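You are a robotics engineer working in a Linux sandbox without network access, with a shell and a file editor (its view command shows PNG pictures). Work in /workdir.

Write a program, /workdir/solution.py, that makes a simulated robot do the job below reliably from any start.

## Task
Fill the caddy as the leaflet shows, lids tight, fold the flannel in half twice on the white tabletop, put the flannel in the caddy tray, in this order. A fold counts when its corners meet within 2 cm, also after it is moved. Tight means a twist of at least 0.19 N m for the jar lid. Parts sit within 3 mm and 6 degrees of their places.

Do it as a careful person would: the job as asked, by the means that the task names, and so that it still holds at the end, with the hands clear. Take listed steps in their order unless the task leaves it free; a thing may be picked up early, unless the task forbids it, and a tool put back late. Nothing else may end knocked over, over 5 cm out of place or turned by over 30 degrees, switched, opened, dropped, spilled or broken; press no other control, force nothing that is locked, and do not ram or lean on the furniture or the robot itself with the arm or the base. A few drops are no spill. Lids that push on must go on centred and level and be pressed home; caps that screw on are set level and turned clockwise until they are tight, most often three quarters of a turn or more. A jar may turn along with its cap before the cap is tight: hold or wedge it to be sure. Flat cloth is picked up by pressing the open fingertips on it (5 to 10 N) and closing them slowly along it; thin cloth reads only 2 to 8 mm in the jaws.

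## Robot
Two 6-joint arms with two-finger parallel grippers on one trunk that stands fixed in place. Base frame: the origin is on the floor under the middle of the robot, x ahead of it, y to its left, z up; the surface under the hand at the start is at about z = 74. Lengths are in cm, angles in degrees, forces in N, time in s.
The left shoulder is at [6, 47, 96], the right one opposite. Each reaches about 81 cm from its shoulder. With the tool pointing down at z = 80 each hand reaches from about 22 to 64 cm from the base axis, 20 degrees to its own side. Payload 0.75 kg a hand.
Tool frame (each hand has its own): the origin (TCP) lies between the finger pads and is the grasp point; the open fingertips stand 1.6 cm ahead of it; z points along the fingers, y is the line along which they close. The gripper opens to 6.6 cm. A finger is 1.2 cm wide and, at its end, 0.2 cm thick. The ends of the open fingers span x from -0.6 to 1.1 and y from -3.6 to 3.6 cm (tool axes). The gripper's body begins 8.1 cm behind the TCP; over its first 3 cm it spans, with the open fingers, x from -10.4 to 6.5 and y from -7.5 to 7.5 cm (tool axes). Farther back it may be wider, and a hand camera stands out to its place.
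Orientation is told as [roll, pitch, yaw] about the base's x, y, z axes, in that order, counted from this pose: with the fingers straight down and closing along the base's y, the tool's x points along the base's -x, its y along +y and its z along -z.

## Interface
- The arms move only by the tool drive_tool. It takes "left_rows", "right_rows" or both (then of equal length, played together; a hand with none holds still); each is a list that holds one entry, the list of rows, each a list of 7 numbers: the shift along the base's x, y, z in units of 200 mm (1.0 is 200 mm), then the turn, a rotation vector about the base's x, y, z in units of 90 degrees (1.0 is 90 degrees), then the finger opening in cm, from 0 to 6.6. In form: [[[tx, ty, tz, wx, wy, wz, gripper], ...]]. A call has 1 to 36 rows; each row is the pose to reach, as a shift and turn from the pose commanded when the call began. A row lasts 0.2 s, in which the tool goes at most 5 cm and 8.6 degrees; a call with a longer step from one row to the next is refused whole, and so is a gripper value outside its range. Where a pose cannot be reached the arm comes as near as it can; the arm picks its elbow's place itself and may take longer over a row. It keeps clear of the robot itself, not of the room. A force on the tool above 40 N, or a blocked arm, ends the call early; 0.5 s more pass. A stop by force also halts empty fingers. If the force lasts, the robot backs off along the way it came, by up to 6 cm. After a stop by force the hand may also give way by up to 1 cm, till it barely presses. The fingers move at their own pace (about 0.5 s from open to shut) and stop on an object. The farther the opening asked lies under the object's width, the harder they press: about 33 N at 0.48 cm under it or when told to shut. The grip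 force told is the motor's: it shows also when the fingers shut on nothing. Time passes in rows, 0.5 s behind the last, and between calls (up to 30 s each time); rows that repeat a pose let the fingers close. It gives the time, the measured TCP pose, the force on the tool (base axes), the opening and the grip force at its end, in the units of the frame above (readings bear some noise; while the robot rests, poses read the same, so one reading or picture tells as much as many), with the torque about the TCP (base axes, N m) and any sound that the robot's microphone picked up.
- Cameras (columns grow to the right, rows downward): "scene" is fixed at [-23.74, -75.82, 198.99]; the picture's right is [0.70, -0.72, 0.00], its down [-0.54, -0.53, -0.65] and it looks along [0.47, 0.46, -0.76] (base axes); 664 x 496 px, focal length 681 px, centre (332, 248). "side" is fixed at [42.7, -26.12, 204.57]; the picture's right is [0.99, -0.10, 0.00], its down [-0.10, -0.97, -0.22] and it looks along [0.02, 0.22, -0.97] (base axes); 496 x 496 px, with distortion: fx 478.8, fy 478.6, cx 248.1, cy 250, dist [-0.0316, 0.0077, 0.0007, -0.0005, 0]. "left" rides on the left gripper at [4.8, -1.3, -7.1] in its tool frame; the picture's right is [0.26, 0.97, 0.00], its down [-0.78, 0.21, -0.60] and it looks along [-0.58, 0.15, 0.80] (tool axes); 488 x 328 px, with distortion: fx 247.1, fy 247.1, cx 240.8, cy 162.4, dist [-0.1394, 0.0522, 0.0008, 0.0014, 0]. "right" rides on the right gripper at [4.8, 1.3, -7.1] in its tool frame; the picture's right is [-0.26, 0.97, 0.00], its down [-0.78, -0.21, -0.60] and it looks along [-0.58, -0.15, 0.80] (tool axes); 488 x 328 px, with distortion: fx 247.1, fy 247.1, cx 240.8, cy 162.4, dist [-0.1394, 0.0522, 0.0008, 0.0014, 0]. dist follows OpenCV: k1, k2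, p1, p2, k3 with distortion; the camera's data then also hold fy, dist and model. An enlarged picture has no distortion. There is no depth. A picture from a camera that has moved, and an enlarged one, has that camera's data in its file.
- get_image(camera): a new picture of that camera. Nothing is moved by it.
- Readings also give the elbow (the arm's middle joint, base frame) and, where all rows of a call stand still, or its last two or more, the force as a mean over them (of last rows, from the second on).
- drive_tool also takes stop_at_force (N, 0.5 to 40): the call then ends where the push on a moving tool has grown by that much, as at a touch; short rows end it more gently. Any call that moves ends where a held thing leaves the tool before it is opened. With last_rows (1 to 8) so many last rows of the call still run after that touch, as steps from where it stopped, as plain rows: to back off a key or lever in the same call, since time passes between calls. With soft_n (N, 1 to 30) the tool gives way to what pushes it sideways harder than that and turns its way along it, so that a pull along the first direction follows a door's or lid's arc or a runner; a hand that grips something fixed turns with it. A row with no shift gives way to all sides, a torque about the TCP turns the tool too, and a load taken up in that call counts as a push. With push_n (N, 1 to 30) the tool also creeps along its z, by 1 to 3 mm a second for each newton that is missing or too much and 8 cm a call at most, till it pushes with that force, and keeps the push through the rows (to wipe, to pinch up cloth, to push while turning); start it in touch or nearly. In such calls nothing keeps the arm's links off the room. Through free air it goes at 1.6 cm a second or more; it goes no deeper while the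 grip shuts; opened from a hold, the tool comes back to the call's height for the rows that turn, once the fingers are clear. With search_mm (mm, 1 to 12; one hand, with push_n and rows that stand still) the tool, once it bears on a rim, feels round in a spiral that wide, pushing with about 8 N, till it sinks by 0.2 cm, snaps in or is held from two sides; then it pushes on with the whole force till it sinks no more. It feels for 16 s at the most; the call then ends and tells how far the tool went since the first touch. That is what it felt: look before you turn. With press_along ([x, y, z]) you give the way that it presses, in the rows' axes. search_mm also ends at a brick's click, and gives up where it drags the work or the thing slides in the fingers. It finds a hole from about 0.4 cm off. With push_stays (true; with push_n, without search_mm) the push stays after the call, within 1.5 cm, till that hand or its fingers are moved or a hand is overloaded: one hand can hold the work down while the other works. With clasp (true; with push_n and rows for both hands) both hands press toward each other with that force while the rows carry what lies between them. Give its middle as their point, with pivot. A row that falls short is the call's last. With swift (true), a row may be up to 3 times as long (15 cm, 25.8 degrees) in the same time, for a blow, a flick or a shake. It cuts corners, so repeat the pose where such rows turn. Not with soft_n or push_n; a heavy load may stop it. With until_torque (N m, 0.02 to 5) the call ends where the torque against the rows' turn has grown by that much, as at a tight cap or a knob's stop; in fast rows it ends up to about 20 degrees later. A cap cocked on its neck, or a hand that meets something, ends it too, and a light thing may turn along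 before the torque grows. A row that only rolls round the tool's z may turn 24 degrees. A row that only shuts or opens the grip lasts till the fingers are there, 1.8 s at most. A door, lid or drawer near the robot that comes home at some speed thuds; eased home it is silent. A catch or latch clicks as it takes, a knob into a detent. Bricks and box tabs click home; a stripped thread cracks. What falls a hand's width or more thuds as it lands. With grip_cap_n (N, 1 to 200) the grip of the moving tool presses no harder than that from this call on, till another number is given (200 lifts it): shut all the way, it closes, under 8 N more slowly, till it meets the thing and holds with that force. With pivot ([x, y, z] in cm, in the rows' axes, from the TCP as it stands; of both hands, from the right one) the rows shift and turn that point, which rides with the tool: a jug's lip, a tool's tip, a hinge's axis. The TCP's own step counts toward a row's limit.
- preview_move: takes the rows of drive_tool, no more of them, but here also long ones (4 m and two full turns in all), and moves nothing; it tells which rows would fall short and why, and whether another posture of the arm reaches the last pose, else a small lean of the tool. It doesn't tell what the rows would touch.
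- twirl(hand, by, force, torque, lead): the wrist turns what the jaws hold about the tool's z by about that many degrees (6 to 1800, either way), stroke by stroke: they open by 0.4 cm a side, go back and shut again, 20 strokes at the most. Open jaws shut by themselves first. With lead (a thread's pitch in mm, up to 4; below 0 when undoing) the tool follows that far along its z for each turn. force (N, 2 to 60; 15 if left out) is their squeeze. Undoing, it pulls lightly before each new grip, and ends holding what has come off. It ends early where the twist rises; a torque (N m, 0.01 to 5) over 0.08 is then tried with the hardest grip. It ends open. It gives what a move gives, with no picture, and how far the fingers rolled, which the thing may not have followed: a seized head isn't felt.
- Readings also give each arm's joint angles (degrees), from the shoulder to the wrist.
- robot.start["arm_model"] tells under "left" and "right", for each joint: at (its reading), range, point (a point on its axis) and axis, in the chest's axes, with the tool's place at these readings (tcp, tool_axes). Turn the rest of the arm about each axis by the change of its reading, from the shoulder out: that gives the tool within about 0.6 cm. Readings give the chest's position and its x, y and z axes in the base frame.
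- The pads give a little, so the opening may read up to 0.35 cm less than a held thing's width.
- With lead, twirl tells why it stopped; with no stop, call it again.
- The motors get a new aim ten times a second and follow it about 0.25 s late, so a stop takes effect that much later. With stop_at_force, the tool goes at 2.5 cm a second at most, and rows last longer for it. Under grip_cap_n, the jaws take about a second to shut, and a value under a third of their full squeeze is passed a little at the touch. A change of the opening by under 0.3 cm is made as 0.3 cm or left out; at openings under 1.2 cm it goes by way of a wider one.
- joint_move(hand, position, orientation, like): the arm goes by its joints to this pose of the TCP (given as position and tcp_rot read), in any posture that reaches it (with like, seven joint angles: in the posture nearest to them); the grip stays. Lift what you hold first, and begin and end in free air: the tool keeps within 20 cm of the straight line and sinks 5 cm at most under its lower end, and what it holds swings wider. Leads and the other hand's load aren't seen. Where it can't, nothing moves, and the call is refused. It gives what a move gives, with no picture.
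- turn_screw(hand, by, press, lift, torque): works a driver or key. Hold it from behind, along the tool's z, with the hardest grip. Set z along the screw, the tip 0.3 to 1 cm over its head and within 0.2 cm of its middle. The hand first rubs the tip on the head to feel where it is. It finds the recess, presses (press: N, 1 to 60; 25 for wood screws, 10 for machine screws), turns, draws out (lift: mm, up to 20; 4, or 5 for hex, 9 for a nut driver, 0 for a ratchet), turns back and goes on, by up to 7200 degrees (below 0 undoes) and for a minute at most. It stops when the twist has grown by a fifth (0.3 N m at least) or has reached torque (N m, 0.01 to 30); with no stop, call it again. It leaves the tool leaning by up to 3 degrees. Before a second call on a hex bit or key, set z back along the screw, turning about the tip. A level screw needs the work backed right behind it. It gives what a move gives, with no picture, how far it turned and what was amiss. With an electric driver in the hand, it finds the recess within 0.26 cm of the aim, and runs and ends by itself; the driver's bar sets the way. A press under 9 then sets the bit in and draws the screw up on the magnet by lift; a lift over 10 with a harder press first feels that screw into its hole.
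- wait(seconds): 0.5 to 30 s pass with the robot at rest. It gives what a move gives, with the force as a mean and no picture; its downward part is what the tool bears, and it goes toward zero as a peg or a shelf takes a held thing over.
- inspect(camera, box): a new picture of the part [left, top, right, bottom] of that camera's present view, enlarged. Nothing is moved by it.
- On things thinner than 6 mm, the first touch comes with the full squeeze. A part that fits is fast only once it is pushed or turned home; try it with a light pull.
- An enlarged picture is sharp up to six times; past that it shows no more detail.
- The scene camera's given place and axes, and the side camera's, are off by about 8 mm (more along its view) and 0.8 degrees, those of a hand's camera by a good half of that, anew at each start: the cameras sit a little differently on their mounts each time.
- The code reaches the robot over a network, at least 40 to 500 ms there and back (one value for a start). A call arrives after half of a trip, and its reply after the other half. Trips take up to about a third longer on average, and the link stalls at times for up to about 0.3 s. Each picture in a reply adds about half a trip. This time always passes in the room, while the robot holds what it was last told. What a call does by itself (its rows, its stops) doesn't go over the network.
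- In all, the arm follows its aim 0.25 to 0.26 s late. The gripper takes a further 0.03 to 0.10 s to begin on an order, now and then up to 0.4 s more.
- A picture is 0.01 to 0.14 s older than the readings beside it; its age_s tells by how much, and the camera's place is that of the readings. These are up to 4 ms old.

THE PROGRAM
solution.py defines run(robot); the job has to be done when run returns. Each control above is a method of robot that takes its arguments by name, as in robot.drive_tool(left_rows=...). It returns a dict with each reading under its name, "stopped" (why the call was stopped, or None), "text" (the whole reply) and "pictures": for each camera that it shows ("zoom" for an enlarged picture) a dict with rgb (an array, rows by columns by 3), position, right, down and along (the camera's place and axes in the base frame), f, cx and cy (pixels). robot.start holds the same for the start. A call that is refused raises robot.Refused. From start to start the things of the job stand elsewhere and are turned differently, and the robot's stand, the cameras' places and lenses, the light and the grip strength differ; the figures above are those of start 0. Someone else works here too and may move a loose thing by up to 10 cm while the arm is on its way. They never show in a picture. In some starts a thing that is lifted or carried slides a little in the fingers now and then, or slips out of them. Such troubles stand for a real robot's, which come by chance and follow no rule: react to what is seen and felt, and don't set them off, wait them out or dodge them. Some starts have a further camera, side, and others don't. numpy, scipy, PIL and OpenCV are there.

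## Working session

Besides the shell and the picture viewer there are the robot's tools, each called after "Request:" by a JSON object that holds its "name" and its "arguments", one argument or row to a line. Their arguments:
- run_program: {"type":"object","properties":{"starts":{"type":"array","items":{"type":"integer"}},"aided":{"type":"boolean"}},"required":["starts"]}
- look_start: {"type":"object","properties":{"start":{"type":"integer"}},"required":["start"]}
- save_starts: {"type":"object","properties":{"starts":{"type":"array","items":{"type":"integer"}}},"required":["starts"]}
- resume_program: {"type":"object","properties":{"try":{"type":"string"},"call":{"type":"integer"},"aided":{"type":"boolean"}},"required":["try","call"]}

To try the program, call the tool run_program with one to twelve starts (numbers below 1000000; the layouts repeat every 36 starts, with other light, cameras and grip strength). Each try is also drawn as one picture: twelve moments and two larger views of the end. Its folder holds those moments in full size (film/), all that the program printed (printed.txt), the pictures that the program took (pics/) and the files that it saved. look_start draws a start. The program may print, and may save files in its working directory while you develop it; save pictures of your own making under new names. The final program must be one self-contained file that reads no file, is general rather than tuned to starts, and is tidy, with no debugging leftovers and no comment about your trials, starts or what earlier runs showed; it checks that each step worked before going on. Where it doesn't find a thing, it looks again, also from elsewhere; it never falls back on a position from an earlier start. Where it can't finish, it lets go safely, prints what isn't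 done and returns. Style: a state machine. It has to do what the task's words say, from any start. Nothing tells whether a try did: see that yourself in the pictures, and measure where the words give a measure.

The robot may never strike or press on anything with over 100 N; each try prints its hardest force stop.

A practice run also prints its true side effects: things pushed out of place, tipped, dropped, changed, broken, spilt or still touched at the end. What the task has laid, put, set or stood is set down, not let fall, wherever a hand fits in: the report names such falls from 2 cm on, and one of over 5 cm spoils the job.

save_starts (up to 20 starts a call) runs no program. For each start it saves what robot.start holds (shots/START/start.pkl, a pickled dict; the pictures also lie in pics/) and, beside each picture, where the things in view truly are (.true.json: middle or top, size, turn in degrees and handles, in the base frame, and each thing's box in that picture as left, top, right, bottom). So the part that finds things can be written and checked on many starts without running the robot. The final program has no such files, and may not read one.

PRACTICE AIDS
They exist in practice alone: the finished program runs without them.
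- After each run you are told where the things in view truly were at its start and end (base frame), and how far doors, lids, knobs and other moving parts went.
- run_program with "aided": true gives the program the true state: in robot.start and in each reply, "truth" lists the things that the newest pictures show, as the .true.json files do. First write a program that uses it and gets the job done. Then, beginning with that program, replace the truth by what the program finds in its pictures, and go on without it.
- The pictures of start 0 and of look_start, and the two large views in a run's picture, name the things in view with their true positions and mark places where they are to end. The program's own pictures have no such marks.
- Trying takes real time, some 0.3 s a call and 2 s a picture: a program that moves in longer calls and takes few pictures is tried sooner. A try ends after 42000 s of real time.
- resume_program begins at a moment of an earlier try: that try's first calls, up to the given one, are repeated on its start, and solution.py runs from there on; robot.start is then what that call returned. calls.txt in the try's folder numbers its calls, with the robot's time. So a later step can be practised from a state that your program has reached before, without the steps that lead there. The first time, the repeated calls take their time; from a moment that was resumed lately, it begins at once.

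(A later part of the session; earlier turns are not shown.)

```bash
cd /workdir && cat src/70_outline.py src/72_touch.py src/77_stowing.py
```

```text
# ---------------------------------------------------------------- the flannel's outline

SHEET = 29.7
NEAR, RIGHT, FAR, LEFT = range(4)


class Outline:
    """The flannel seen from above: its near left, near right, far right and far left corner.

    Once it is folded, the side that counts as near is the one with the last fold.
    """

    def __init__(self, corners):
        self.corners = corners
        self.middle = at_height(corners.mean(0), TABLE_Z)
        self.forward = unit(corners[2] + corners[3] - corners[0] - corners[1])
        self.pose = frame(rot_z(heading(self.forward)), self.middle)
        self.sides = length(corners - np.roll(corners, -1, axis=0))
        self.depth, self.width = self.sides[[RIGHT, LEFT]].mean(), self.sides[[NEAR, FAR]].mean()

    @staticmethod
    def placed(x, y, yaw, depth, width):
        corners = [(a * depth / 2, b * width / 2, 0.2) for a, b in ((-1, 1), (-1, -1), (1, -1), (1, 1))]
        return Outline(carry(table_pose(x, y, yaw), corners))

    @property
    def folds(self):
        return int(self.depth < 0.72 * SHEET) + int(self.width < 0.72 * SHEET)

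    @property
    def even(self):
        """Whether the sides are as long as they are when the corners of each fold meet."""
        return self.folds == 0 or all(-2.8 < side - SHEET / 2 < 2.0 for side in np.sort(self.sides)[:2 * self.folds])

    @property
    def border(self):
        return np.linspace(self.corners, np.roll(self.corners, -1, axis=0), 12).reshape(-1, 3)

    def inward(self, side):
        return np.cross(UP, unit(self.corners[(side + 1) % 4] - self.corners[side]))

    def spot(self, side, inset):
        """The point that far inward of a side's middle."""
        middle = (self.corners[side] + self.corners[(side + 1) % 4]) / 2
        return at_height(middle, TABLE_Z) + inset * self.inward(side)

    def lies_as(self, other, shift=1.5, turning=4.0):
        return length(self.middle - other.middle) < shift and angle_between(self.forward, other.forward) < turning


def cloth_border(view, z):
    """Points on the flannel's border, as far as the picture shows it, taken to lie at height z."""
    mask = ((view.material("purple") > 0.5) & (view.clear > 0)).astype(np.uint8)
    mask = cv2.morphologyEx(mask, cv2.MORPH_OPEN, np.ones((3, 3), np.uint8))
    contours = cv2.findContours(mask, cv2.RETR_EXTERNAL, cv2.CHAIN_APPROX_NONE)[0]
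    contours = [c[:, 0].astype(float) for c in contours if cv2.contourArea(c) > 0.002 * mask.size]
    if not contours:
        return np.zeros((0, 3))
    uv = np.vstack(contours)
    normals = np.vstack([unit(np.roll(c, -4, axis=0) - np.roll(c, 4, axis=0))[:, ::-1] * [-1, 1] for c in contours])
    offsets = np.arange(-5.0, 5.1, 0.5)
    line = uv[:, None] + offsets[:, None] * normals[:, None]
    tint = sample(view.image[..., 2] - view.image[..., 1], line)
    inside, outside = tint[:, :3].mean(1), tint[:, -3:].mean(1)
    share = np.clip((tint - outside[:, None]) / np.maximum(inside - outside, 1e-3)[:, None], 0, 1)
    uv = uv + (0.5 * share.sum(1) - 5.25)[:, None] * normals
    good = (sample(view.clear, line).min(1) > 0.99) & (inside - outside > 0.05)
    points = view.on_level(uv[good], z)
    return points[(length(points - view.eye) < 2.6 * (view.eye[2] - z)) & (points[:, 0] < 74.0)]


def box_around(points, forward):
    """The smallest rectangle around the points: near left, near right, far right and far left corner."""
    box = cv2.boxPoints(cv2.minAreaRect(points[:, :2].astype(np.float32))).astype(float)
    box = np.column_stack([box, np.full(4, points[0, 2])])
    turns = [wrap(heading(corner - box.mean(0)) - heading(forward)) for corner in box]
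    box = box[np.argsort(turns)]
    return min((np.roll(box, k, axis=0) for k in range(4)), key=lambda c: -unit(c[2] + c[3] - c[0] - c[1]) @ forward)


def fit_sides(corners, points, reaches=(2.0, 0.8, 0.4)):
    """Move each side of a quadrilateral onto the points near it.

    Returns the new corners and, for each side, the share of its length that is seen in place.
    """
    for reach in reaches:
        lines, seen = [], []
        for a, b in zip(corners, np.roll(corners, -1, axis=0)):
            out = np.cross(unit(b - a), UP)
            part, off = (points - a) @ (b - a) / length(b - a) ** 2, (points - a) @ out
            near = (np.abs(part - 0.5) < 0.47) & (np.abs(off) < reach)
            terms, ends = np.column_stack([1 - part, part])[near], np.zeros(2)
            for _ in range(4):
                weighted = terms.T / (1 + ((off[near] - terms @ ends) / (reach / 3)) ** 2)
                ends = np.linalg.solve(weighted @ terms + [[0.21, -0.2], [-0.2, 0.21]], weighted @ off[near])
            lines.append(np.cross([*(a + ends[0] * out)[:2], 1.0], [*(b + ends[1] * out)[:2], 1.0]))
            seen.append(len(set((part[near] * 16).astype(int))) / 16)
        meets = np.cross(np.roll(lines, 1, axis=0), lines)
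        corners = np.column_stack([meets[:, :2] / meets[:, 2:], corners[:, 2]])
    return corners, np.array(seen)
# ---------------------------------------------------------------- fingertips on cloth

def fingertips_at(rotation, point):
    return frame(rotation, point - rotation @ TIP)


def resting_at(rotation, point):
    """The hand's pose with the lower edge of its fingertips on the point's level."""
    return fingertips_at(rotation, point + 0.6 * abs(rotation[2, 0]) * UP)


def spatula_at(way, point, width, lean):
    """The hand lies low, pointing along a way, with its lower fingertip at the point."""
    rotation = hand_rotation(heading(way) + math.pi / 2, math.radians(lean), heading(way))
    return fingertips_at(rotation, point + (width / 2 + 0.15) * rotation[:, 1] * np.sign(rotation[2, 1]))


def between(knots, counts):
    """Even steps from each knot to the next, so many each time; the last knot is the last step."""
    return np.vstack([np.linspace(a, b, count, endpoint=False) for a, b, count in zip(knots, knots[1:], counts)]
                     + [knots[-1]])


def lay_track(rotation, end, way, knots, counts):
    """Poses that lay hanging cloth along a way, so many from each knot (distance before the end, height, lean) on."""
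    return [fingertips_at(turn(np.cross(-way, UP) * math.radians(lean)) @ rotation, end - before * way + height * UP)
            for before, height, lean in between(knots, counts)]


class Toucher:
    """Finds the flannel, and lands on it, drags, pinches and lays it."""

    MARGINS = ((36, 1.5), (30, 0.8), (20, 0.3))

    def __init__(self, rig, eyes, bench, scout):
        self.rig, self.eyes, self.bench, self.scout = rig, eyes, bench, scout

    def border_from_above(self, places, level):
        points = [np.zeros((0, 3))]
        for x, y in places:
            arms = self.rig.arms if y > -6 else self.rig.arms[::-1]
            view = self.scout.overlook(arms[0], x, y, 30.0) or self.scout.overlook(arms[1], x, y, 30.0)
            if view:
                points.append(cloth_border(view, level))
        return np.vstack(points)

    def find(self, expected, level=TABLE_Z + 0.2):
        """The flannel's outline; it is looked for where it is expected, then all over the table."""
        guess, seen = expected, 0.0
        for attempt in range(4):
            (x, y), reach = guess.middle[:2], np.ptp(guess.corners[:, 0]) / 2
            places = [(x - 1, y)] if reach < 10 and not attempt else [(x - 0.7 * reach, y), (x + 0.55 * reach, y)]
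            points = self.border_from_above(places, level)
            if len(points) < 60 or attempt == 2:
                points = self.border_from_above([(30, 12), (43, 12), (55, 12), (40, 38), (42, -22)], level)
            if len(points) >= 60:
                corners, seen = fit_sides(box_around(points, expected.forward), points)
                guess = Outline(corners)
                spy_outline(self, guess, seen, points)  #dbg
                if seen.min() > 0.3 and seen.mean() > 0.68 and guess.sides.min() > 0.4 * SHEET:
                    return guess
        raise Trouble("the flannel's outline is not in sight")

    def look_down(self, arm, outline, sides, depth=SHEET):
        """The outline, corrected by what the hand's camera shows of these sides, within that depth of the first."""
        points = cloth_border(self.eyes.look(arm.side), outline.corners[0, 2])
        points = points[(points - outline.spot(sides[0], 0.0)) @ outline.inward(sides[0]) < depth]
        corners, seen = fit_sides(outline.corners, points, (3.5, 2.0, 0.8, 0.4))
        dbg('DOWN', arm.side, seen, length(corners - outline.corners))  #dbg
        if seen[list(sides)].min() < 0.06:
            raise Trouble("the flannel is not where it was")
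        return Outline(corners)

    def fits(self, poses, cloth, elbow, gap):
        """Whether the hands reach their poses ({arm: poses}), and they and the cloth's points keep clear of things."""
        obstacles, to_caddy = self.bench.obstacles(), inverse(self.eyes.caddy)
        return (all((np.abs(carry(to_caddy, point)[:2]) - CADDY_HALF).max() > gap / 2 for point in cloth)
                and all(arm.reaches(pose, elbow, 125.0) for arm in poses for pose in poses[arm])
                and all(hand_gap(carry(inverse(pose), obstacles), 6.0) > gap
                        and self.bench.room_gap(pose) > -4 * (pose[0, 3] > 45) for arm in poses for pose in poses[arm]))

    def first_fit(self, options, demands, purpose, margins=MARGINS):
        """The first option with room for the hands and the cloth; demands(option) gives their poses and points."""
        for elbow, gap in margins:
            for option in options:
                if self.fits(*demands(option), elbow, gap):
                    return option
        raise Trouble(f"there is no room to {purpose}")

    def come_over(self, goals, grip=None):
        """Bring the hands to poses above the flannel, passing over the caddy's things."""
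        rig = self.rig
        if len(goals) == 1:
            self.scout.park(rig.other(*goals))
        low = {arm: shifted(arm.pose, (Scout.TRAVEL_Z - arm.place[2]) * UP) for arm in goals
               if arm.place[2] < Scout.TRAVEL_Z - 1}
        if low:
            rig.move_all(low)
        rig.move_all({arm: shifted(pose, max(Scout.TRAVEL_Z - pose[2, 3], 0) * UP) for arm, pose in goals.items()},
                     4.0, grip)

    def land(self, places, width, force, pulls=None):
        """Set the open fingertips down at their places ({arm: (rotation, point)}) and bear on them.

        Returns the commands that keep up the force, and the points touched.
        """
        rig = self.rig
        poses = {arm: resting_at(*place) for arm, place in places.items()}
        rig.move_all({arm: shifted(pose, 2.5 * UP) for arm, pose in poses.items()}, grip=width)
        rig.move_all({arm: shifted(pose, 0.9 * UP) for arm, pose in poses.items()}, 1.0)
        for height in (0.8, 0.7, 0.6):
            if max(length((arm.place - pose[:3, 3])[:2]) for arm, pose in poses.items()) > 0.07:
                rig.follow({arm: arm.line(shifted(pose, height * UP), 1.0, least=3) for arm, pose in poses.items()})
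        paths = {arm: arm.line(pose, 0.3, least=3) for arm, pose in poses.items()}
        down = {arm: arm.commands(path) for arm, path in paths.items()}
        self.play({arm: rows + [arm.pressing(rows[-1], f) for f in (2, 4, 5)] for arm, rows in down.items()})
        touched, commands = {}, {}
        for arm, (rotation, point) in places.items():
            point = at_height(point, arm.lowest)
            touched[arm] = point + (pulls[arm] if pulls else 0)
            here, there = (arm.joints_for(resting_at(rotation, p)) for p in (point, touched[arm]))
            middle, half = arm.slack(here)
            base = here + middle + half * np.sign(paths[arm][-1] - paths[arm][0])
            commands[arm] = [arm.pressing(base + (there - here) * part, f)
                             for part, f in ((0.5, 5), (1, 5), (1, (5 + force) / 2), (1, force))]
        self.play(commands)
        return {arm: rows[-1] for arm, rows in commands.items()}, touched

    def play(self, commands, grips=None):
        stop = self.rig.play(commands, grips)
        if stop:
            raise Trouble(stop)

    def shut(self, hold, rows=2):
        """Close the fingers slowly, each step taking that many rows, while the arms keep their commands."""
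        for _ in range(4):
            widths = {arm: np.append(np.repeat(np.arange(min(arm.grip, arm.width + 0.1) - 0.33, 0.2, -0.33), rows),
                                     [0.0] * 3) for arm in hold}
            count = max(len(some) for some in widths.values())
            if not self.rig.play({arm: [hold[arm]] * count for arm in hold}, widths):
                return

    def rise(self, hold, height):
        """Ease the force off and lift the hands straight up."""
        paths = {arm: arm.commands(arm.line(shifted(arm.pose, (height + 0.1) * UP), max(0.4, height / 4), least=3))
                 for arm in hold}
        self.play({arm: list(np.linspace(hold[arm], path[0], 4)[1:-1]) + path for arm, path in paths.items()})

    def spatula(self, way, point, width, lean):
        """The low-lying hand's pose, steeper than that lean where the robot's own platform is close behind it."""
        while lean > 30 and self.bench.room_gap(spatula_at(way, at_height(point - 0.4 * way, TABLE_Z), width, lean)) < -8:
            lean -= 1
        return spatula_at(way, point, width, lean)

    def slip_under(self, arm, way, points, width, lean, force=0.0):
        """Slide the lower fingertip along the table through the points, and close on the cloth that lies on it."""
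        rig = self.rig

        def pose(point, z, opening=width, leaning=lean):
            return self.spatula(way, at_height(point, z), opening, leaning)

        rig.move(arm, pose(points[0], TABLE_Z + 8, leaning=lean - 6), pose(points[0], TABLE_Z + 1.2), grip=width)
        rig.follow({arm: arm.line(pose(points[0], TABLE_Z + 0.6), 1.0, least=3)})
        rig.press(arm, pose(points[0], TABLE_Z - 0.15), 4.0, 0.3)
        level = arm.lowest
        steps = between(points, np.ceil(length(np.diff(points, axis=0)) / 0.42).astype(int))
        commands = arm.commands([arm.joints_for(pose(step, level)) for step in steps])
        forces = np.interp((steps - steps[0]) @ way, (2.0, 3.5), (force, -1.0))
        stop = rig.play({arm: [arm.pressing(*row) for row in zip(commands, forces)] + commands[-1:]})
        dbg('SLID', arm.side, arm.force, pose(points[-1], level)[:3, 3] - arm.place)  #dbg
        spy_slide(self, arm)  #dbg
        if stop or length(pose(points[-1], level)[:3, 3] - arm.place) > 2.0:
            raise Trouble("the fingertip does not slide on the table")
        parts = np.linspace(1, 0, 9)[1:]
        commands = arm.commands([arm.joints_for(pose(points[-1], level + 0.45 - 0.3 * part, part * width,
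                                                     49 + (lean - 49) * part)) for part in parts])
        if rig.play({arm: commands + commands[-1:] * 2}, {arm: parts * width}):
            self.shut({arm: commands[-1]})
        dbg('SCOOP', arm.side, level - TABLE_Z, arm.width)  #dbg

    def drag(self, outline, goal, hands, width, stretch=0.0):
        """Slide the flannel to a goal; hands: {arm: (x, y, yaw, lean)} in the flannel's own axes."""
        begin, end = table_values(outline.pose), table_values(goal.pose)
        end[2] = begin[2] + math.degrees(wrap(math.radians(end[2] - begin[2])))

        def track(arm, option, count, level=outline.corners[0, 2]):
            (x, y, yaw, lean), (twist, more, share) = hands[arm], option
            rotation = hand_rotation(math.radians(yaw + twist), math.radians(lean + more))
            return [table_pose(*(begin + (end - begin) * part))
                    @ resting_at(rotation, np.array([x, share * y + np.sign(y) * stretch * part, level - TABLE_Z]))
                    for part in np.linspace(0, 1, count)]

        def effort(option):
            return abs(option[0]) / 30 + option[1] / 10 + 6 * (1 - option[2])

        options = list(itertools.product((0, -25, 25, -50, 50, -90, 90), (0, 10, 20, 30), (1.0, 0.65)))
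        tracks = [{option: track(arm, option, 5) for option in options} for arm in hands]
        usable = [[option for option in options if self.fits({arm: some[option]}, [], *self.MARGINS[-1])]
                  for arm, some in zip(hands, tracks)]
        choices = ([some[option] for some, option in zip(tracks, choice)] + [choice] for choice in
                   sorted(itertools.product(*usable), key=lambda choice: sum(map(effort, choice))))
        choices = [choice for choice in itertools.islice(choices, 400) if len(hands) == 1 or all(
            hand_gap(carry(inverse(one) @ other, HAND_SKIN), width) > 1.0 for one, other in zip(*choice[:2]))]
        chosen = dict(zip(hands, self.first_fit(choices, lambda choice: (dict(zip(hands, choice)), []),
                                                "drag the flannel")[-1]))
        dbg('DRAG', begin, end, list(chosen.values()))  #dbg
        first = {arm: track(arm, option, 1)[0] for arm, option in chosen.items()}
        self.come_over(first, width)
        _, touched = self.land({arm: (pose[:3, :3], at_height(carry(pose, TIP), outline.corners[0, 2]))
                                for arm, pose in first.items()}, width, 5.0)
        count = 8 + int(length(end[:2] - begin[:2]) / 1.5 + abs(end[2] - begin[2]) / 7)
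        commands = {arm: [arm.pressing(command, 4.5) for command in
                          arm.commands([arm.joints_for(pose) for pose in track(arm, option, count, touched[arm][2])])]
                    for arm, option in chosen.items()}
        self.play(commands)
        self.rise({arm: rows[-1] for arm, rows in commands.items()}, 4.0)

    def strip_off(self, arm, middle):
        """Draw the part in a hand off the flannel, which the other hand holds back in case it clings."""
        other, way = self.rig.other(arm), unit(at_height(arm.place, TABLE_Z) - middle)
        outward = other.bearing(middle)
        places = [(hand_rotation(outward + twist, math.radians(15), outward), middle - back * toward(outward))
                  for back in (0, 3, 6, 9) for twist in np.radians([0, -30, 30])]
        places = [place for place in places
                  if hand_gap(carry(inverse(resting_at(*place)) @ arm.pose, HAND_SKIN), Arm.OPEN) > 4.0]
        place = self.first_fit(places, lambda place: ({other: [resting_at(*place)]}, []), "hold the flannel back")
        self.scout.travel(other, shifted(resting_at(*place), 5 * UP))
        hold, _ = self.land({other: place}, 4.0, 16.0)
        self.rig.move(arm, shifted(arm.pose, 0.6 * UP), shifted(arm.pose, 1.5 * UP + 4 * way), pace=0.6, touching=True)
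        spy_strip(self, arm)  #dbg
        self.rise(hold, 5.0)
        self.scout.park(other)

    def lay(self, tracks, way):
        """Lay what hangs from the hands along their tracks, open the fingers and lift them off."""
        rig = self.rig
        rig.move_all({arm: shifted(track[0], 3 * UP) for arm, track in tracks.items()}, 1.5)
        rig.follow({arm: arm.line(track[0], 1.5) + [arm.joints_for(pose) for pose in track]
                    for arm, track in tracks.items()})
        widths = [1, 2, 3, 4, 5, 6, 6]
        rig.play({arm: arm.commands([arm.joints_for(shifted(track[-1], width * (0.1 * UP + 0.35 * way)))
                                     for width in widths]) for arm, track in tracks.items()},
                 dict.fromkeys(tracks, widths))
        rig.move_all({arm: shifted(arm.pose, 7 * UP + 1.5 * way) for arm in tracks}, 1.5)

    def put_down(self):
        """Lower cloth that is still in the fingers onto what lies below, let go and draw the fingers out."""
        holding = [arm for arm in self.rig.arms if arm.grip < 0.5]
        if holding:
            over_caddy = min((np.abs(carry(inverse(self.eyes.caddy), arm.tip)[:2]) - CADDY_HALF).max()
                             for arm in holding) < 8
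            drop = max(min(arm.tip[2] for arm in holding) - TABLE_Z - (4.0 if over_caddy else 1.0), 0)
            self.rig.play({arm: arm.commands(arm.line(shifted(arm.pose, -drop * UP), 1.2)) for arm in holding},
                          stop_at_force=15)
            self.rig.play({arm: [arm.q + arm.lag] * 3 for arm in holding}, dict.fromkeys(holding, [0.7, 1.4, 2.0]))
        low = [arm for arm in self.rig.arms if arm.tip[2] < TABLE_Z + 5]
        if low:
            self.rig.move_all({arm: shifted(arm.pose, 2.2 * UP - 4 * arm.pose[:3, 2]) for arm in low}, 1.0)
# ---------------------------------------------------------------- putting the flannel into the tray

class Stower(Folder):
    """Takes the packet by its second fold, and carries it hanging into the tray."""

    DEPTH = 5.2
    SAWING = ((-1.0, -4.0), (0.4, -3.5), (3.2, 3.5), (DEPTH, 0.0))

    def scoop_way(self, packet):
        """The hand's heading and its fingertip's way; that runs to and fro, or the fold would cling and roll up."""
        return packet.inward(NEAR), np.array([packet.spot(NEAR, depth) + aside * packet.inward(LEFT)
                                              for depth, aside in self.SAWING])

    @staticmethod
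    def holding_place(packet):
        """How and where the left hand holds the packet down while the right one gets under it."""
        way, across = packet.inward(NEAR), packet.inward(LEFT)
        return (hand_rotation(heading(across), math.radians(30), heading(across - 0.6 * way)),
                packet.spot(LEFT, 2.4) + 3.0 * way + 0.4 * UP)

    def packet_place(self, packet):
        """Where the packet is to lie for the right hand to get under it; it is left where it is if that will do."""
        def demands(option):
            way, points = self.scoop_way(option)
            return ({self.rig.left: [resting_at(*self.holding_place(option))],
                     self.rig.right: [spatula_at(way, point, Arm.OPEN, 54) for point in points]}, option.border)

        options = [Outline.placed(x, y, yaw, HALF_SHEET, HALF_SHEET)
                   for y in self.LINES + 2 for x, yaw in ((47, 5), (49, 15), (48, 25))]
        return self.first_fit([packet] + options, demands, "take up the flannel")

    def slide_packet(self, packet, goal):
        self.drag(packet, goal, {self.rig.left: (-1, 0, -45, 12)}, Arm.OPEN)

    def clamp_fold(self, packet):
        """Get the right hand's finger under the fold, and close until all four layers are held."""
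        rig, (left, right) = self.rig, self.rig.arms
        way, across = packet.inward(NEAR), packet.inward(LEFT)
        self.come_over({left: shifted(resting_at(*self.holding_place(packet)), 14 * UP + way - 4 * across),
                        right: spatula_at(way, packet.spot(NEAR, 1.0) + 14 * UP, 5.0, 24)}, 5.0)
        packet = self.look_down(right, packet, (NEAR, LEFT))
        way, points = self.scoop_way(packet)
        rig.move(right, spatula_at(way, points[0] + 8 * UP, Arm.OPEN, 48), grip=Arm.OPEN)
        hold, _ = self.land({left: self.holding_place(packet)}, 4.0, 3.0)
        self.slip_under(right, way, points, Arm.OPEN, 54, 1.5)
        self.rise(hold, 5.0)
        self.scout.park(left)
        spy_stow(self, 'scoop', packet)  #dbg
        for _ in range(3):
            if right.width > 0.46:
                rig.set_grip(right, 1.3, 4)
                self.shut({right: right.q + right.lag}, 1)
                rig.move(right, shifted(right.pose, 0.6 * UP - 0.6 * way), pace=1.0)
                dbg('AGAIN', right.width)  #dbg
        self.check_layers(4, right)
        return packet

    def take_up(self, packet):
        """Take the packet by its fold and lift it till it hangs; returns how far it hangs below the fingertips."""
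        arm, packet = self.rig.right, self.clamp_fold(packet)
        way, hang = packet.inward(NEAR), packet.depth - self.DEPTH + 0.6
        tip, rotation = arm.tip, hand_rotation(heading(way) + math.pi / 2, math.radians(10), heading(way))
        options = [fingertips_at(rotation, at_height(tip, TABLE_Z + hang + 7) - 7 * way - aside * ASIDE)
                   for aside in range(3, 24, 3)]
        high = self.first_fit(options, lambda pose: ({arm: [pose]}, []), "lift the flannel")
        self.rig.move(arm, shifted(arm.pose, 3 * UP - 1.5 * way), high, pace=1.5)
        spy_stow(self, 'hang', hang)  #dbg
        self.check_layers(4, arm)
        return hang

    def tray_track(self, hang):
        """The way along which the packet is drawn into the tray, and the hand's poses."""
        arm, caddy = self.rig.right, self.eyes.caddy
        tray = carry(caddy, [*TRAY_MIDDLE, CADDY_FLOOR + 0.2])

        def track(option):
            way, quarter, lean, outward = option
            rotation = (turn(np.cross(toward(arm.bearing(tray)), UP) * math.radians(outward))
                        @ hand_rotation(heading(way) + quarter * math.pi / 2))
            knots = [(hang + 5, hang + 2.5, lean), (hang + 3, hang, lean), (hang - 2, hang - 3.5, lean), (3, 4, 10),
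                     (1, 0.8, 10), (0, 0.8, 10)]
            return lay_track(rotation, tray + (hang - 8.5) * way - 0.4 * rotation[:, 0], way, knots, (3, 6, 6, 4, 1))

        def effort(option):
            roll = abs(arm.joints_for(track(option)[-1])[5] - arm.q[5])
            return option[2] / 10 + option[3] / 6 + roll / 3 + 2 * abs(option[0] @ caddy[:3, 1]) + 2.5 * option[1]

        options = itertools.product((caddy[:3, 0], -caddy[:3, 0], -caddy[:3, 1]), (1, -1), (10, 22), (0, 8, 16, 24))
        option = self.first_fit(sorted(options, key=effort), lambda option: (
            {arm: track(option)[::-3] + [track(option)[0], shifted(track(option)[-1], 2.1 * option[0] + 0.6 * UP)]}, []),
            "lay the flannel into the tray", self.MARGINS[1:])
        dbg('TRAY', option[0] @ caddy[:3, :2], option[1:])  #dbg
        return option[0], track(option)

    def look_past_cloth(self):
        view = self.eyes.look("right")
        view.clear[cv2.dilate((view.material("purple") > 0.5).astype(np.uint8), np.ones((9, 9), np.uint8)) > 0] = 0
        return view

    def stow(self, packet):
        """Carry the packet into the tray, wherever the caddy now stands. Returns where it should lie."""
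        arm = self.rig.right
        self.scout.find_caddy(self.look_past_cloth, 60)
        hang = self.take_up(packet)
        lifted = arm.pose
        try:
            self.scout.hover(arm, *(self.eyes.caddy[:2, 3] - (0, 7)), 32.0)
            if not self.scout.caddy_unmoved(self.look_past_cloth()):
                self.scout.find_caddy(self.look_past_cloth, 35, 7.0)
            way, track = self.tray_track(hang)
        except Trouble:
            self.scout.travel(arm, lifted, Scout.TRAVEL_Z + hang, pace=2.5)
            raise
        self.scout.travel(arm, shifted(track[0], 3 * UP), Scout.TRAVEL_Z + hang, pace=2.5)
        self.check_layers(4, arm)
        self.lay({arm: track}, way)
        spy_stow(self, 'tray', way)  #dbg
        x, y, _ = carry(self.eyes.caddy, [*TRAY_MIDDLE, 0.0])
        return Outline.placed(x, y, math.degrees(heading(-way)), HALF_SHEET, HALF_SHEET)

    def tuck_in(self, packet):
        """Slide a packet that lies partly on the tray's rim to the tray's middle. Returns where it should lie."""
        caddy = self.eyes.caddy
        yaw = heading(packet.forward)
        yaw -= wrap(4 * (yaw - heading(caddy[:3, 0]))) / 4
        goal = Outline.placed(*carry(caddy, [*TRAY_MIDDLE, 0.0])[:2], math.degrees(yaw), HALF_SHEET, HALF_SHEET)
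        lead = 3.0 * unit(carry(inverse(packet.pose), goal.middle))
        self.drag(packet, goal, {self.rig.right: (*lead[:2], math.degrees(heading(lead)) % 180 - 90, 0)}, Arm.OPEN)
        return goal
```

```bash
cd /workdir && cat src/30_view.py src/35_caddy.py; cat dev/harness.py | head -150
```

```text
# ---------------------------------------------------------------- pictures

# Ranges of log(red/green), log(blue/green) and brightness, with the tabletop as white.
ANY = (-9.0, 9.0)
MATERIALS = {
    "walnut": ((0.14, 0.65), (-0.60, -0.04), (0.08, 0.58)),
    "light": ((-0.15, 0.17), (-0.35, 0.15), (0.26, 9.0)),
    "felt": ((-0.15, 0.13), (-0.35, 0.15), ANY),
    "table": ((-0.14, 0.14), (-0.18, 0.16), (0.36, 9.0)),
    "white": ((-0.12, 0.12), (-0.12, 0.14), (0.50, 9.0)),
    "grey": ((-0.14, 0.14), (-0.16, 0.16), (0.18, 0.95)),
    "shade": ((-0.14, 0.14), (-0.16, 0.16), (0.20, 9.0)),
    "black": ((-0.30, 0.25), (-0.30, 0.35), (-9.0, 0.27)),
    "slate": ((-0.25, 0.13), (-0.12, 0.28), (-9.0, 0.40)),
    "teal": ((-9.0, -0.13), (-0.22, 0.30), ANY),
    "deep teal": ((-9.0, -0.40), (-0.22, 0.30), ANY),
    "blue": ((-9.0, 0.06), (0.12, 9.0), ANY),
    "deep blue": ((-9.0, -0.18), (0.38, 9.0), ANY),
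    "red": ((0.55, 9.0), (-0.30, 0.25), ANY),
    "yellow": ((-0.05, 0.42), (-9.0, -0.27), (0.33, 9.0)),
    "deep yellow": ((-0.05, 0.55), (-9.0, -0.80), (0.25, 9.0)),
    "beech": ((0.10, 0.40), (-0.78, -0.24), (0.42, 9.0)),
    "purple": ((0.14, 0.80), (0.22, 1.10), ANY),
}


def given_pose(picture):
    u, _, v = np.linalg.svd(np.stack([picture["right"], picture["down"], picture["along"]], 1))
    return frame(u @ v, picture["position"])


def sample(image, uv):
    """Bilinear lookup at pixel coordinates of any shape; zero outside the picture."""
    flat = np.asarray(uv, np.float32).reshape(-1, 2)
    grid = np.resize(flat, (len(flat) // 1024 + 1, 1024, 2)) if len(flat) else np.zeros((1, 1, 2), np.float32)
    values = cv2.remap(image, grid[..., 0], grid[..., 1], cv2.INTER_LINEAR)
    return values.reshape(-1, *image.shape[2:])[:len(flat)].reshape(uv.shape[:-1] + image.shape[2:])


def white_of(rgb):
    """The colour of the tabletop: the common colour among the bright, unclipped pixels."""
    pixels = cv2.GaussianBlur(rgb.astype(np.float32), (0, 0), 1.5)[::3, ::3].reshape(-1, 3)
    pixels = pixels[(pixels.max(1) < 245) & (pixels.min(1) > 10)]
    pixels = pixels[pixels.min(1) >= np.percentile(pixels.min(1), 88)]
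    blueness = pixels[:, 2] / pixels[:, 0]
    return np.median((pixels / pixels[:, 1:2])[blueness >= np.percentile(blueness, 40)], axis=0)


def white_level(image):
    """How bright the tabletop is in a picture, or would be in one that the flannel fills."""
    red, green, blue = image[::3, ::3].reshape(-1, 3).T
    purple = (blue > 1.25 * green) & (red > 1.15 * green)
    by_flannel = np.percentile(green[purple], 80) / 0.48 if purple.mean() > 0.4 else 0.0
    return float(max(np.percentile(green, 92), by_flannel, 100.0))


class View:
    """A white-balanced picture with its camera's lens and pose."""

    def __init__(self, picture, pose, white):
        self.pose = pose
        self.focal = np.array([picture["f"], picture.get("fy", picture["f"])])
        self.centre = np.array([picture["cx"], picture["cy"]]) - 0.5
        self.dist = np.array(picture.get("dist", np.zeros(5)), float)
        image = cv2.GaussianBlur(picture["rgb"].astype(np.float32), (0, 0), 0.7) / white.astype(np.float32)
        self.image = image / white_level(image)
        self.size = np.array(image.shape[1::-1])
        logs = np.log(cv2.GaussianBlur(self.image, (0, 0), 0.7) + 0.03)
        self.features = (logs[..., 0] - logs[..., 1], logs[..., 2] - logs[..., 1], self.image[..., 1])
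        self.clear = np.ones(image.shape[:2], np.float32)
        self.maps = {}

    @property
    def eye(self):
        return self.pose[:3, 3]

    def material(self, name):
        """For each pixel, how well (0 to 1) its colour fits the material."""
        if name not in self.maps:
            fit = np.ones_like(self.clear)
            for feature, (low, high) in zip(self.features, MATERIALS[name]):
                fit *= np.clip(np.minimum(feature - low, high - feature) / 0.08 + 0.5, 0, 1)
            if name == "shade":
                fit *= np.clip(self.dimness() / 0.1 - 1.0, 0, 1)
            self.maps[name] = fit
        return self.maps[name]

    def dimness(self):
        """By what share each pixel is darker than the tabletop around it."""
        span = int(np.clip(7.0 * self.focal[0] / max(self.eye[2] - TABLE_Z, 5.0), 15, 250))
        green = self.image[..., 1]
        return 1 - green / (cv2.morphologyEx(green, cv2.MORPH_CLOSE, np.ones((span, span), np.uint8)) + 1e-3)

    def image_of(self, local):
        """Pixel coordinates of points given in the camera's own frame."""
        flat = local[..., :2] / np.maximum(local[..., 2:], 0.3)
        if self.dist.any():
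            k1, k2, p1, p2, _ = self.dist
            x, y = flat[..., 0], flat[..., 1]
            r2 = np.minimum(x * x + y * y, 2.5)
            radial = 1 + r2 * (k1 + r2 * k2)
            flat = np.stack([x * radial + 2 * p1 * x * y + p2 * (r2 + 2 * x * x),
                             y * radial + p1 * (r2 + 2 * y * y) + 2 * p2 * x * y], -1)
        return flat * self.focal + self.centre

    def project(self, points):
        return self.image_of(carry(inverse(self.pose), points))

    def rays(self, uv):
        """Unit directions, in the base frame, through pixels."""
        flat = ((np.asarray(uv, float) - self.centre) / self.focal).reshape(-1, 1, 2)
        if self.dist.any() and len(flat):
            flat = cv2.undistortPoints(flat, np.eye(3), self.dist)
        flat = flat.reshape(*np.shape(uv)[:-1], 2)
        return unit(np.concatenate([flat, np.ones_like(flat[..., :1])], -1) @ self.pose[:3, :3].T)

    def on_level(self, uv, z):
        rays = self.rays(uv)
        return self.eye + rays * ((z - self.eye[2]) / np.minimum(rays[..., 2:], -1e-3))

    def hide(self, points, margin=2):
        """Rule out the pixels covered by the convex hull of the points."""
        local = carry(inverse(self.pose), points)
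        local = local[local[:, 2] > 0.5]
        if len(local) > 2:
            corners = local[cv2.convexHull((local[:, :2] / local[:, 2:]).astype(np.float32), returnPoints=False)[:, 0]]
            border = np.linspace(corners, np.roll(corners, -1, axis=0), 8, axis=1).reshape(-1, 3)
            outline = np.round(np.clip(self.image_of(border), -3000, 3000)).astype(np.int32)
            cv2.fillPoly(self.clear, [outline], 0)
            cv2.polylines(self.clear, [outline], True, 0, 2 * margin)


# Points on a model's edges, the way each edge runs and faces, and the materials on its two sides.
Edges = namedtuple("Edges", "points along outward inner outer")
Matches = namedtuple("Matches", "view points targets normals expected")


def edge_pixels(view, pose, edges):
    """Where the edges lie in the picture, and their normals there."""
    uv, ahead, aside = (view.project(carry(pose, edges.points + step))
                        for step in (0, 0.02 * edges.along, 0.02 * edges.outward))
    normals = unit(ahead - uv)[:, ::-1] * [1, -1]
    return uv, normals * np.sign(((aside - uv) * normals).sum(1, keepdims=True))


def side_fit(view, names, others, uv):
    """How well the pixels fit each edge's material; for a background, how badly the other side's."""
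    fit = np.ones(uv.shape[:-1], np.float32)
    for name, other in set(zip(names, others)):
        rows = (names == name) & (others == other)
        if name:
            fit[rows] = sample(view.material(name), uv[rows])
        elif other not in ("white", "grey"):
            fit[rows] = 1 - sample(view.material(other), uv[rows])
    return fit * sample(view.clear, uv)


def match_edges(view, pose, edges, reach):
    """Search across each edge, up to reach pixels, for the change between its two materials."""
    uv, normals = edge_pixels(view, pose, edges)
    offsets = np.arange(-reach - 3, reach + 3.1, 0.5)
    line = uv[:, None] + offsets[:, None] * normals[:, None]
    colours = sample(view.image, line)
    change = length(colours[:, 8:-4] - colours[:, 4:-8])
    fit = (side_fit(view, edges.inner, edges.outer, line[:, :-12])
           * side_fit(view, edges.outer, edges.inner, line[:, 12:]))
    brighter = 1 * (edges.inner == "white") - 1 * (edges.outer == "white")
    fit *= (colours[:, 4:-8, 1] - colours[:, 8:-4, 1]) * brighter[:, None] >= 0
    offsets = offsets[6:-6]
    peaks = np.zeros(change.shape, bool)
    peaks[:, 1:-1] = (change[:, 1:-1] >= change[:, :-2]) & (change[:, 1:-1] > change[:, 2:])
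    strength = change * fit * peaks
    score = (np.minimum(strength, 0.15) + 0.1 * strength) * np.exp(-0.5 * (offsets / reach) ** 2)
    rows, best = np.arange(len(uv)), np.clip(score.argmax(1), 1, len(offsets) - 2)
    a, b, c = (change[rows, best + k] for k in (-1, 0, 1))
    found = offsets[best] + 0.5 * np.clip(0.5 * (a - c) / np.minimum(a - 2 * b + c, -1e-6), -1, 1)
    visible = sample(view.clear, line[:, len(line[0]) // 2 + np.array([-6, 6])]).min(1) > 0.9
    good = (strength[rows, best] > 0.035) & visible
    return Matches(view, edges.points[good], (uv + found[:, None] * normals)[good], normals[good],
                   int(visible.sum()))


def misses(matches, pose):
    """Distances, in pixels, from the model's edges to those found."""
    return ((matches.view.project(carry(pose, matches.points)) - matches.targets) * matches.normals).sum(1)


def best_shift(view, pose, edges, reach):
    """The shift in pixels, up to reach, at which the edges fit the picture best."""
    uv, normals = edge_pixels(view, pose, edges)
    steps = np.linspace(-reach, reach, 31)
    shifts = np.stack(np.meshgrid(steps, steps), -1).reshape(-1, 2)
    gap = max(3.0, reach / 10)
    inner = side_fit(view, edges.inner, edges.outer, (uv - gap * normals)[:, None] + shifts)
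    outer = side_fit(view, edges.outer, edges.inner, (uv + gap * normals)[:, None] + shifts)
    step = length(np.subtract(*(sample(view.image, (uv + side * gap * normals)[:, None] + shifts) for side in (-1, 1))))
    return shifts[(inner * outer * np.minimum(step, 0.25)).sum(0).argmax()]


Fit = namedtuple("Fit", "pose values spread information support count")


def fit_model(views, edges_of, pose_of, spread, reaches=(8, 5, 3, 2), values=None):
    """Fit a model's edges to pictures.

    pose_of(values) is the model's pose; each value is zero give or take its
    spread. support is the share of the edges in sight that were found in place.
    """
    spread = np.asarray(spread, float)
    values = np.zeros(len(spread)) if values is None else np.array(values, float)
    for reach in reaches:
        pose = pose_of(values)
        found = [match_edges(view, pose, edges_of(view, pose), reach) for view in views]
        width = max(0.6, reach / 4)
        for _ in range(4):
            miss, *moved = (np.concatenate([misses(m, pose_of(values + step)) for m in found])
                            for step in np.vstack([0 * spread, 1e-3 * np.eye(len(spread))]))
            slopes = (np.array(moved) - miss).T / 1e-3
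            weights = 1 / (1 + (miss / width) ** 2) / (1.0 + width) ** 2
            information = slopes.T @ (slopes * weights[:, None])
            total = information + np.diag(spread ** -2.0)
            values = values - np.linalg.solve(total, slopes.T @ (weights * miss) + values / spread ** 2)
    count = int((np.abs(miss) < 1.2).sum())
    return Fit(pose_of(values), values, np.sqrt(np.diag(np.linalg.inv(total))), information,
               count / max(1, sum(m.expected for m in found)), count)
# ---------------------------------------------------------------- the caddy

# In the caddy's own frame: origin under its middle, y from the holes toward the tray.
CADDY_HALF = np.array([10.2, 14.8])
CADDY_TOP = 2.96
HOLLOW_TOP = 2.9
CADDY_FLOOR = 0.95
HOLE_FLOOR = 0.8
TRAY_MIDDLE = np.array([0.0, 4.6])
TRAY_HALF = 9.36
HOLES = {"jar": (-6.4, -10.0, 2.62), "bottle": (0.8, -12.0, 1.63),
         "loupe": (7.4, -12.0, 1.52), "brush": (4.0, -7.0, 0.84)}


def circle(count):
    angles = np.linspace(0, 2 * math.pi, count, endpoint=False)
    return np.stack([np.cos(angles), np.sin(angles)], 1)


def rectangle(half, count):
    """Points along a rectangle's sides, with their outward normals."""
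    normals = np.repeat(circle(4).round(), count, axis=0)
    slide = np.tile(np.linspace(-0.93, 0.93, count), 4)[:, None]
    return (normals + slide * normals[:, ::-1]) * half, normals


def with_height(flat, z):
    return np.concatenate([flat, np.broadcast_to(np.asarray(z, float)[..., None], flat.shape[:-1] + (1,))], -1)


def caddy_edges(view, pose):
    """The edges between wood and tabletop or felt that this camera can see.

    A wall that is seen at a grazing angle mirrors the felt and looks pale, so
    its foot is used only where the camera faces it well.
    """
    eye = carry(inverse(pose), view.eye)
    dense = 2 if eye[2] < 26 else 1
    rim, normals = rectangle(CADDY_HALF, 28 * dense)
    turned_away = ((eye[:2] - rim) * normals).sum(1) < 0
    pieces = [(with_height(rim, CADDY_TOP)[turned_away], normals[turned_away], np.full(turned_away.sum(), "light"))]
    rim, normals = rectangle(TRAY_HALF, 28 * dense)
    hollows = [(TRAY_MIDDLE, rim, -normals, "light", lambda d: np.abs(d).max(1) < TRAY_HALF - 0.15)]
    for x, y, radius in HOLES.values():
        ring = circle(round((14 * radius + 10) * dense))
        hollows.append((np.array([x, y]), ring * radius, -ring, "felt", lambda d, r=radius: length(d) < r - 0.15))
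    for middle, rim, normals, floor, inside in hollows:
        top, foot = (with_height(middle + rim, z) for z in (HOLLOW_TOP, CADDY_FLOOR))
        facing = np.degrees(np.arcsin((unit(eye - foot)[:, :2] * normals).sum(1)))
        for points, other, sharp in ((top, CADDY_FLOOR, facing < 6), (foot, HOLLOW_TOP, facing > 21)):
            through = eye + (points - eye) * (other - eye[2]) / (points[0, 2] - eye[2])
            seen = sharp & (inside(through[:, :2] - middle) | (np.abs(facing) < 6) & (floor == "light"))
            pieces.append((points[seen], normals[seen], np.full(seen.sum(), floor)))
    points, normals, beside = (np.concatenate(column) for column in zip(*pieces))
    outward = with_height(normals, 0.0)
    return Edges(points, np.cross(UP, outward), outward, np.full(len(points), "walnut"), beside)


def table_pose(x, y, yaw):
    """Pose of a thing that stands on the table; yaw in degrees."""
    return frame(rot_z(math.radians(yaw)), (x, y, TABLE_Z))


def table_values(pose):
    return np.array([pose[0, 3], pose[1, 3], math.degrees(heading(pose[:3, 0]))])


def table_grid(step, low=(12.0, -60.0), high=(80.0, 70.0)):
    """Points on the tabletop's plane; rows go with y and columns with x."""
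    xs, ys = (np.arange(a, b, step) for a, b in zip(low, high))
    return with_height(np.stack(np.meshgrid(xs, ys), -1), TABLE_Z)


def search_caddy(view, last=None):
    """The likeliest pose of the caddy in a picture of the table; near its last pose, if there is one."""
    step = 0.6
    grid = table_grid(step)
    uv = view.project(grid + 2.5 * UP)
    wood, light = (sample(view.material(name) * view.clear, uv) for name in ("walnut", "light"))
    clear = sample(view.clear, uv)
    yaws, near = np.arange(0, 360, 4), 1.0
    if last is not None:
        yaws, near = table_values(last)[2] + np.arange(-44, 45, 4), length(grid - last[:3, 3]) < 14
    cells = np.arange(-35, 36) * step
    around = np.stack(np.meshgrid(cells, cells), -1)
    found = []
    for yaw in yaws:
        local = around @ rot_z(math.radians(yaw))[:2, :2]
        outside = (np.abs(local) - CADDY_HALF).max(-1)
        off_tray = np.abs(local - TRAY_MIDDLE).max(-1) - TRAY_HALF
        solid = (outside < 0) & (off_tray > -0.2)
        for x, y, radius in HOLES.values():
            solid &= length(local - (x, y)) > radius
        on_deck = local[..., 1] < TRAY_MIDDLE[1] - TRAY_HALF
        score = near
        for colour, zone in ((wood, solid & on_deck), (wood, solid & ~on_deck), (light, off_tray < -1.2),
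                             (light, (outside > 1.0) & (outside < 3.0))):
            right, seen = (cv2.filter2D(layer, -1, (zone / zone.sum()).astype(np.float32),
                                        borderType=cv2.BORDER_CONSTANT) for layer in (colour, clear))
            score = score * ((right + 0.04) / (seen + 0.1)).clip(0.02, 1)
        row, column = np.unravel_index(score.argmax(), score.shape)
        found.append((float(score[row, column]), table_pose(*grid[row, column, :2], yaw)))
    return max(found, key=lambda entry: entry[0])[1]


def sight_caddy(view, pose, doubt):
    """The caddy's full pose as this picture shows it, given a guess off by up to doubt degrees."""
    reaches = (3, 2)
    if doubt > 0.5:
        shift = best_shift(view, pose, caddy_edges(view, pose), view.focal[0] * math.radians(doubt))
        aimed = np.degrees(shift / view.focal)
        pose = view.pose @ nudge([0, 0, 0, -aimed[1], aimed[0], 0]) @ inverse(view.pose) @ pose
        reaches = (14, 10, 7, 4, 3, 2, 2)
    return fit_model([view], caddy_edges, lambda v: pose @ nudge(v), [2, 2, 2, 4, 4, 6], reaches)
# ---- development harness (never part of the final program) ----
import pickle as _pk, time as _tm, os as _os
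class Logged:
    def __init__(self, robot):
        self._r = robot; self.start = robot.start; self.Refused = robot.Refused
        self.n = 0; self.truth = {}
        self._f = open('log.pkl', 'wb')
        self._put('start', {}, robot.start)
    def _put(self, name, kw, r):
        d = {k: v for k, v in r.items() if k != 'pictures'}
        d['pictures'] = {c: {k: v for k, v in p.items() if k != 'rgb'} for c, p in r.get('pictures', {}).items()}
        for t in r.get('truth') or []: self.truth[t['name']] = t
        _pk.dump((self.n, name, kw, d), self._f); self._f.flush()
    def __getattr__(self, name):
        fn = getattr(self._r, name)
        def call(**kw):
            self.n += 1
            try: r = fn(**kw)
            except self.Refused as e:
                self._put(name, kw, {'refused': str(e)}); raise
            self._put(name, kw, r)
            return r
        return call
_dbg = open('debug.txt', 'w')
def dbg(*a):
    with np.printoptions(precision=2, suppress=True, linewidth=200):
        print(*[round(float(x), 2) if isinstance(x, (float, np.floating)) else x for x in a], file=_dbg, flush=True)

def run(robot):
    import traceback
    try: main(robot)
    except Exception: dbg('CRASH',traceback.format_exc()[-700:])
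```

```bash
cd /workdir && ls runs/146_start3631 runs/146_start3631/film; grep -n -iE "brush|TROUBLE|not " runs/146_start3631/printed.txt | cut -c1-260 | head -60; cat dev/exp36.py
```

```text
runs/146_start3631:
001_pick_jar.jpg
001_pick_jar.pk
002_hold_jar.jpg
002_hold_jar.pk
003_hold_jar.jpg
003_hold_jar.pk
004_pick_jar.jpg
004_pick_jar.pk
005_hold_jar.jpg
005_hold_jar.pk
006_hold_jar.jpg
006_hold_jar.pk
007_hold_jar.jpg
007_hold_jar.pk
008_caddy_.jpg
008_caddy_.pk
009_done_jar.jpg
009_done_jar.pk
010_caddy_.jpg
010_caddy_.pk
011_pick_sieve.jpg
011_pick_sieve.pk
012_hold_sieve.jpg
012_hold_sieve.pk
013_hold_sieve.jpg
013_hold_sieve.pk
014_hold_sieve.jpg
014_hold_sieve.pk
015_caddy_.jpg
015_caddy_.pk
016_done_sieve.jpg
016_done_sieve.pk
017_caddy_.jpg
017_caddy_.pk
018_pick_lid.jpg
018_pick_lid.pk
019_hold_lid.jpg
019_hold_lid.pk
020_hold_lid.jpg
020_hold_lid.pk
021_pick_lid.jpg
021_pick_lid.pk
022_hold_lid.jpg
022_hold_lid.pk
023_hold_lid.jpg
023_hold_lid.pk
024_hold_lid.jpg
024_hold_lid.pk
025_caddy_.jpg
025_caddy_.pk
026_done_lid.jpg
026_done_lid.pk
027_caddy_.jpg
027_caddy_.pk
028_pick_bottle.jpg
028_pick_bottle.pk
029_hold_bottle.jpg
029_hold_bottle.pk
030_hold_bottle.jpg
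030_hold_bottle.pk
031_pick_bottle.jpg
031_pick_bottle.pk
032_hold_bottle.jpg
032_hold_bottle.pk
033_hold_bottle.jpg
033_hold_bottle.pk
034_hold_bottle.jpg
034_hold_bottle.pk
035_caddy_.jpg
035_caddy_.pk
036_done_bottle.jpg
036_done_bottle.pk
037_caddy_.jpg
037_caddy_.pk
038_pick_cap.jpg
038_pick_cap.pk
039_hold_cap.jpg
039_hold_cap.pk
040_hold_cap.jpg
040_hold_cap.pk
041_pick_cap.jpg
041_pick_cap.pk
042_hold_cap.jpg
042_hold_cap.pk
043_hold_cap.jpg
043_hold_cap.pk
044_hold_cap.jpg
044_hold_cap.pk
045_caddy_.jpg
045_caddy_.pk
046_done_cap.jpg
046_done_cap.pk
047_caddy_.jpg
047_caddy_.pk
048_pick_loupe.jpg
048_pick_loupe.pk
049_hold_loupe.jpg
049_hold_loupe.pk
050_hold_loupe.jpg
050_hold_loupe.pk
051_pick_loupe.jpg
051_pick_loupe.pk
052_hold_loupe.jpg
052_hold_loupe.pk
053_hold_loupe.jpg
053_hold_loupe.pk
054_hold_loupe.jpg
054_hold_loupe.pk
055_caddy_.jpg
055_caddy_.pk
056_done_loupe.jpg
056_done_loupe.pk
057_caddy_.jpg
057_caddy_.pk
058_pick_brush.jpg
058_pick_brush.pk
059_trouble_.jpg
059_trouble_.pk
060_trouble_.jpg
060_trouble_.pk
061_trouble_.jpg
061_trouble_.pk
062_pick_brush.jpg
062_pick_brush.pk
063_trouble_.jpg
063_trouble_.pk
064_trouble_.jpg
064_trouble_.pk
065_trouble_.jpg
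065_trouble_.pk
066_trouble_.jpg
066_trouble_.pk
067_trouble_.jpg
067_trouble_.pk
068_trouble_.jpg
068_trouble_.pk
069_pick_brush.jpg
069_pick_brush.pk
070_trouble_.jpg
070_trouble_.pk
071_trouble_.jpg
071_trouble_.pk
072_trouble_.jpg
072_trouble_.pk
calls.txt
debug.txt
film
film.png
log.pkl
pics
printed.txt
solution.py

runs/146_start3631/film:
00_0s.png
01_43s.png
02_84s.png
03_127s.png
04_193s.png
05_282s.png
06_355s.png
07_496s.png
08_680s.png
09_831s.png
10_937s.png
11_989s.png
1:hand_over: the brush is not where it was
2:hand_over: the brush is not in the jaws
3:survey: not found: brush
4:hand_over: the brush is not where it was
5:not done: seat the brush, fold the flannel once, fold it again, put it in the tray
def main(robot):
    robot=Logged(robot); job=Job(robot); cached_calibration(robot,job.rig,job.eyes,job.scout); job.calibrated=True; job.run()
    job.scout.park(job.rig.right); job.eyes.look('scene'); tell(robot,job.eyes,*NAME.values())
```

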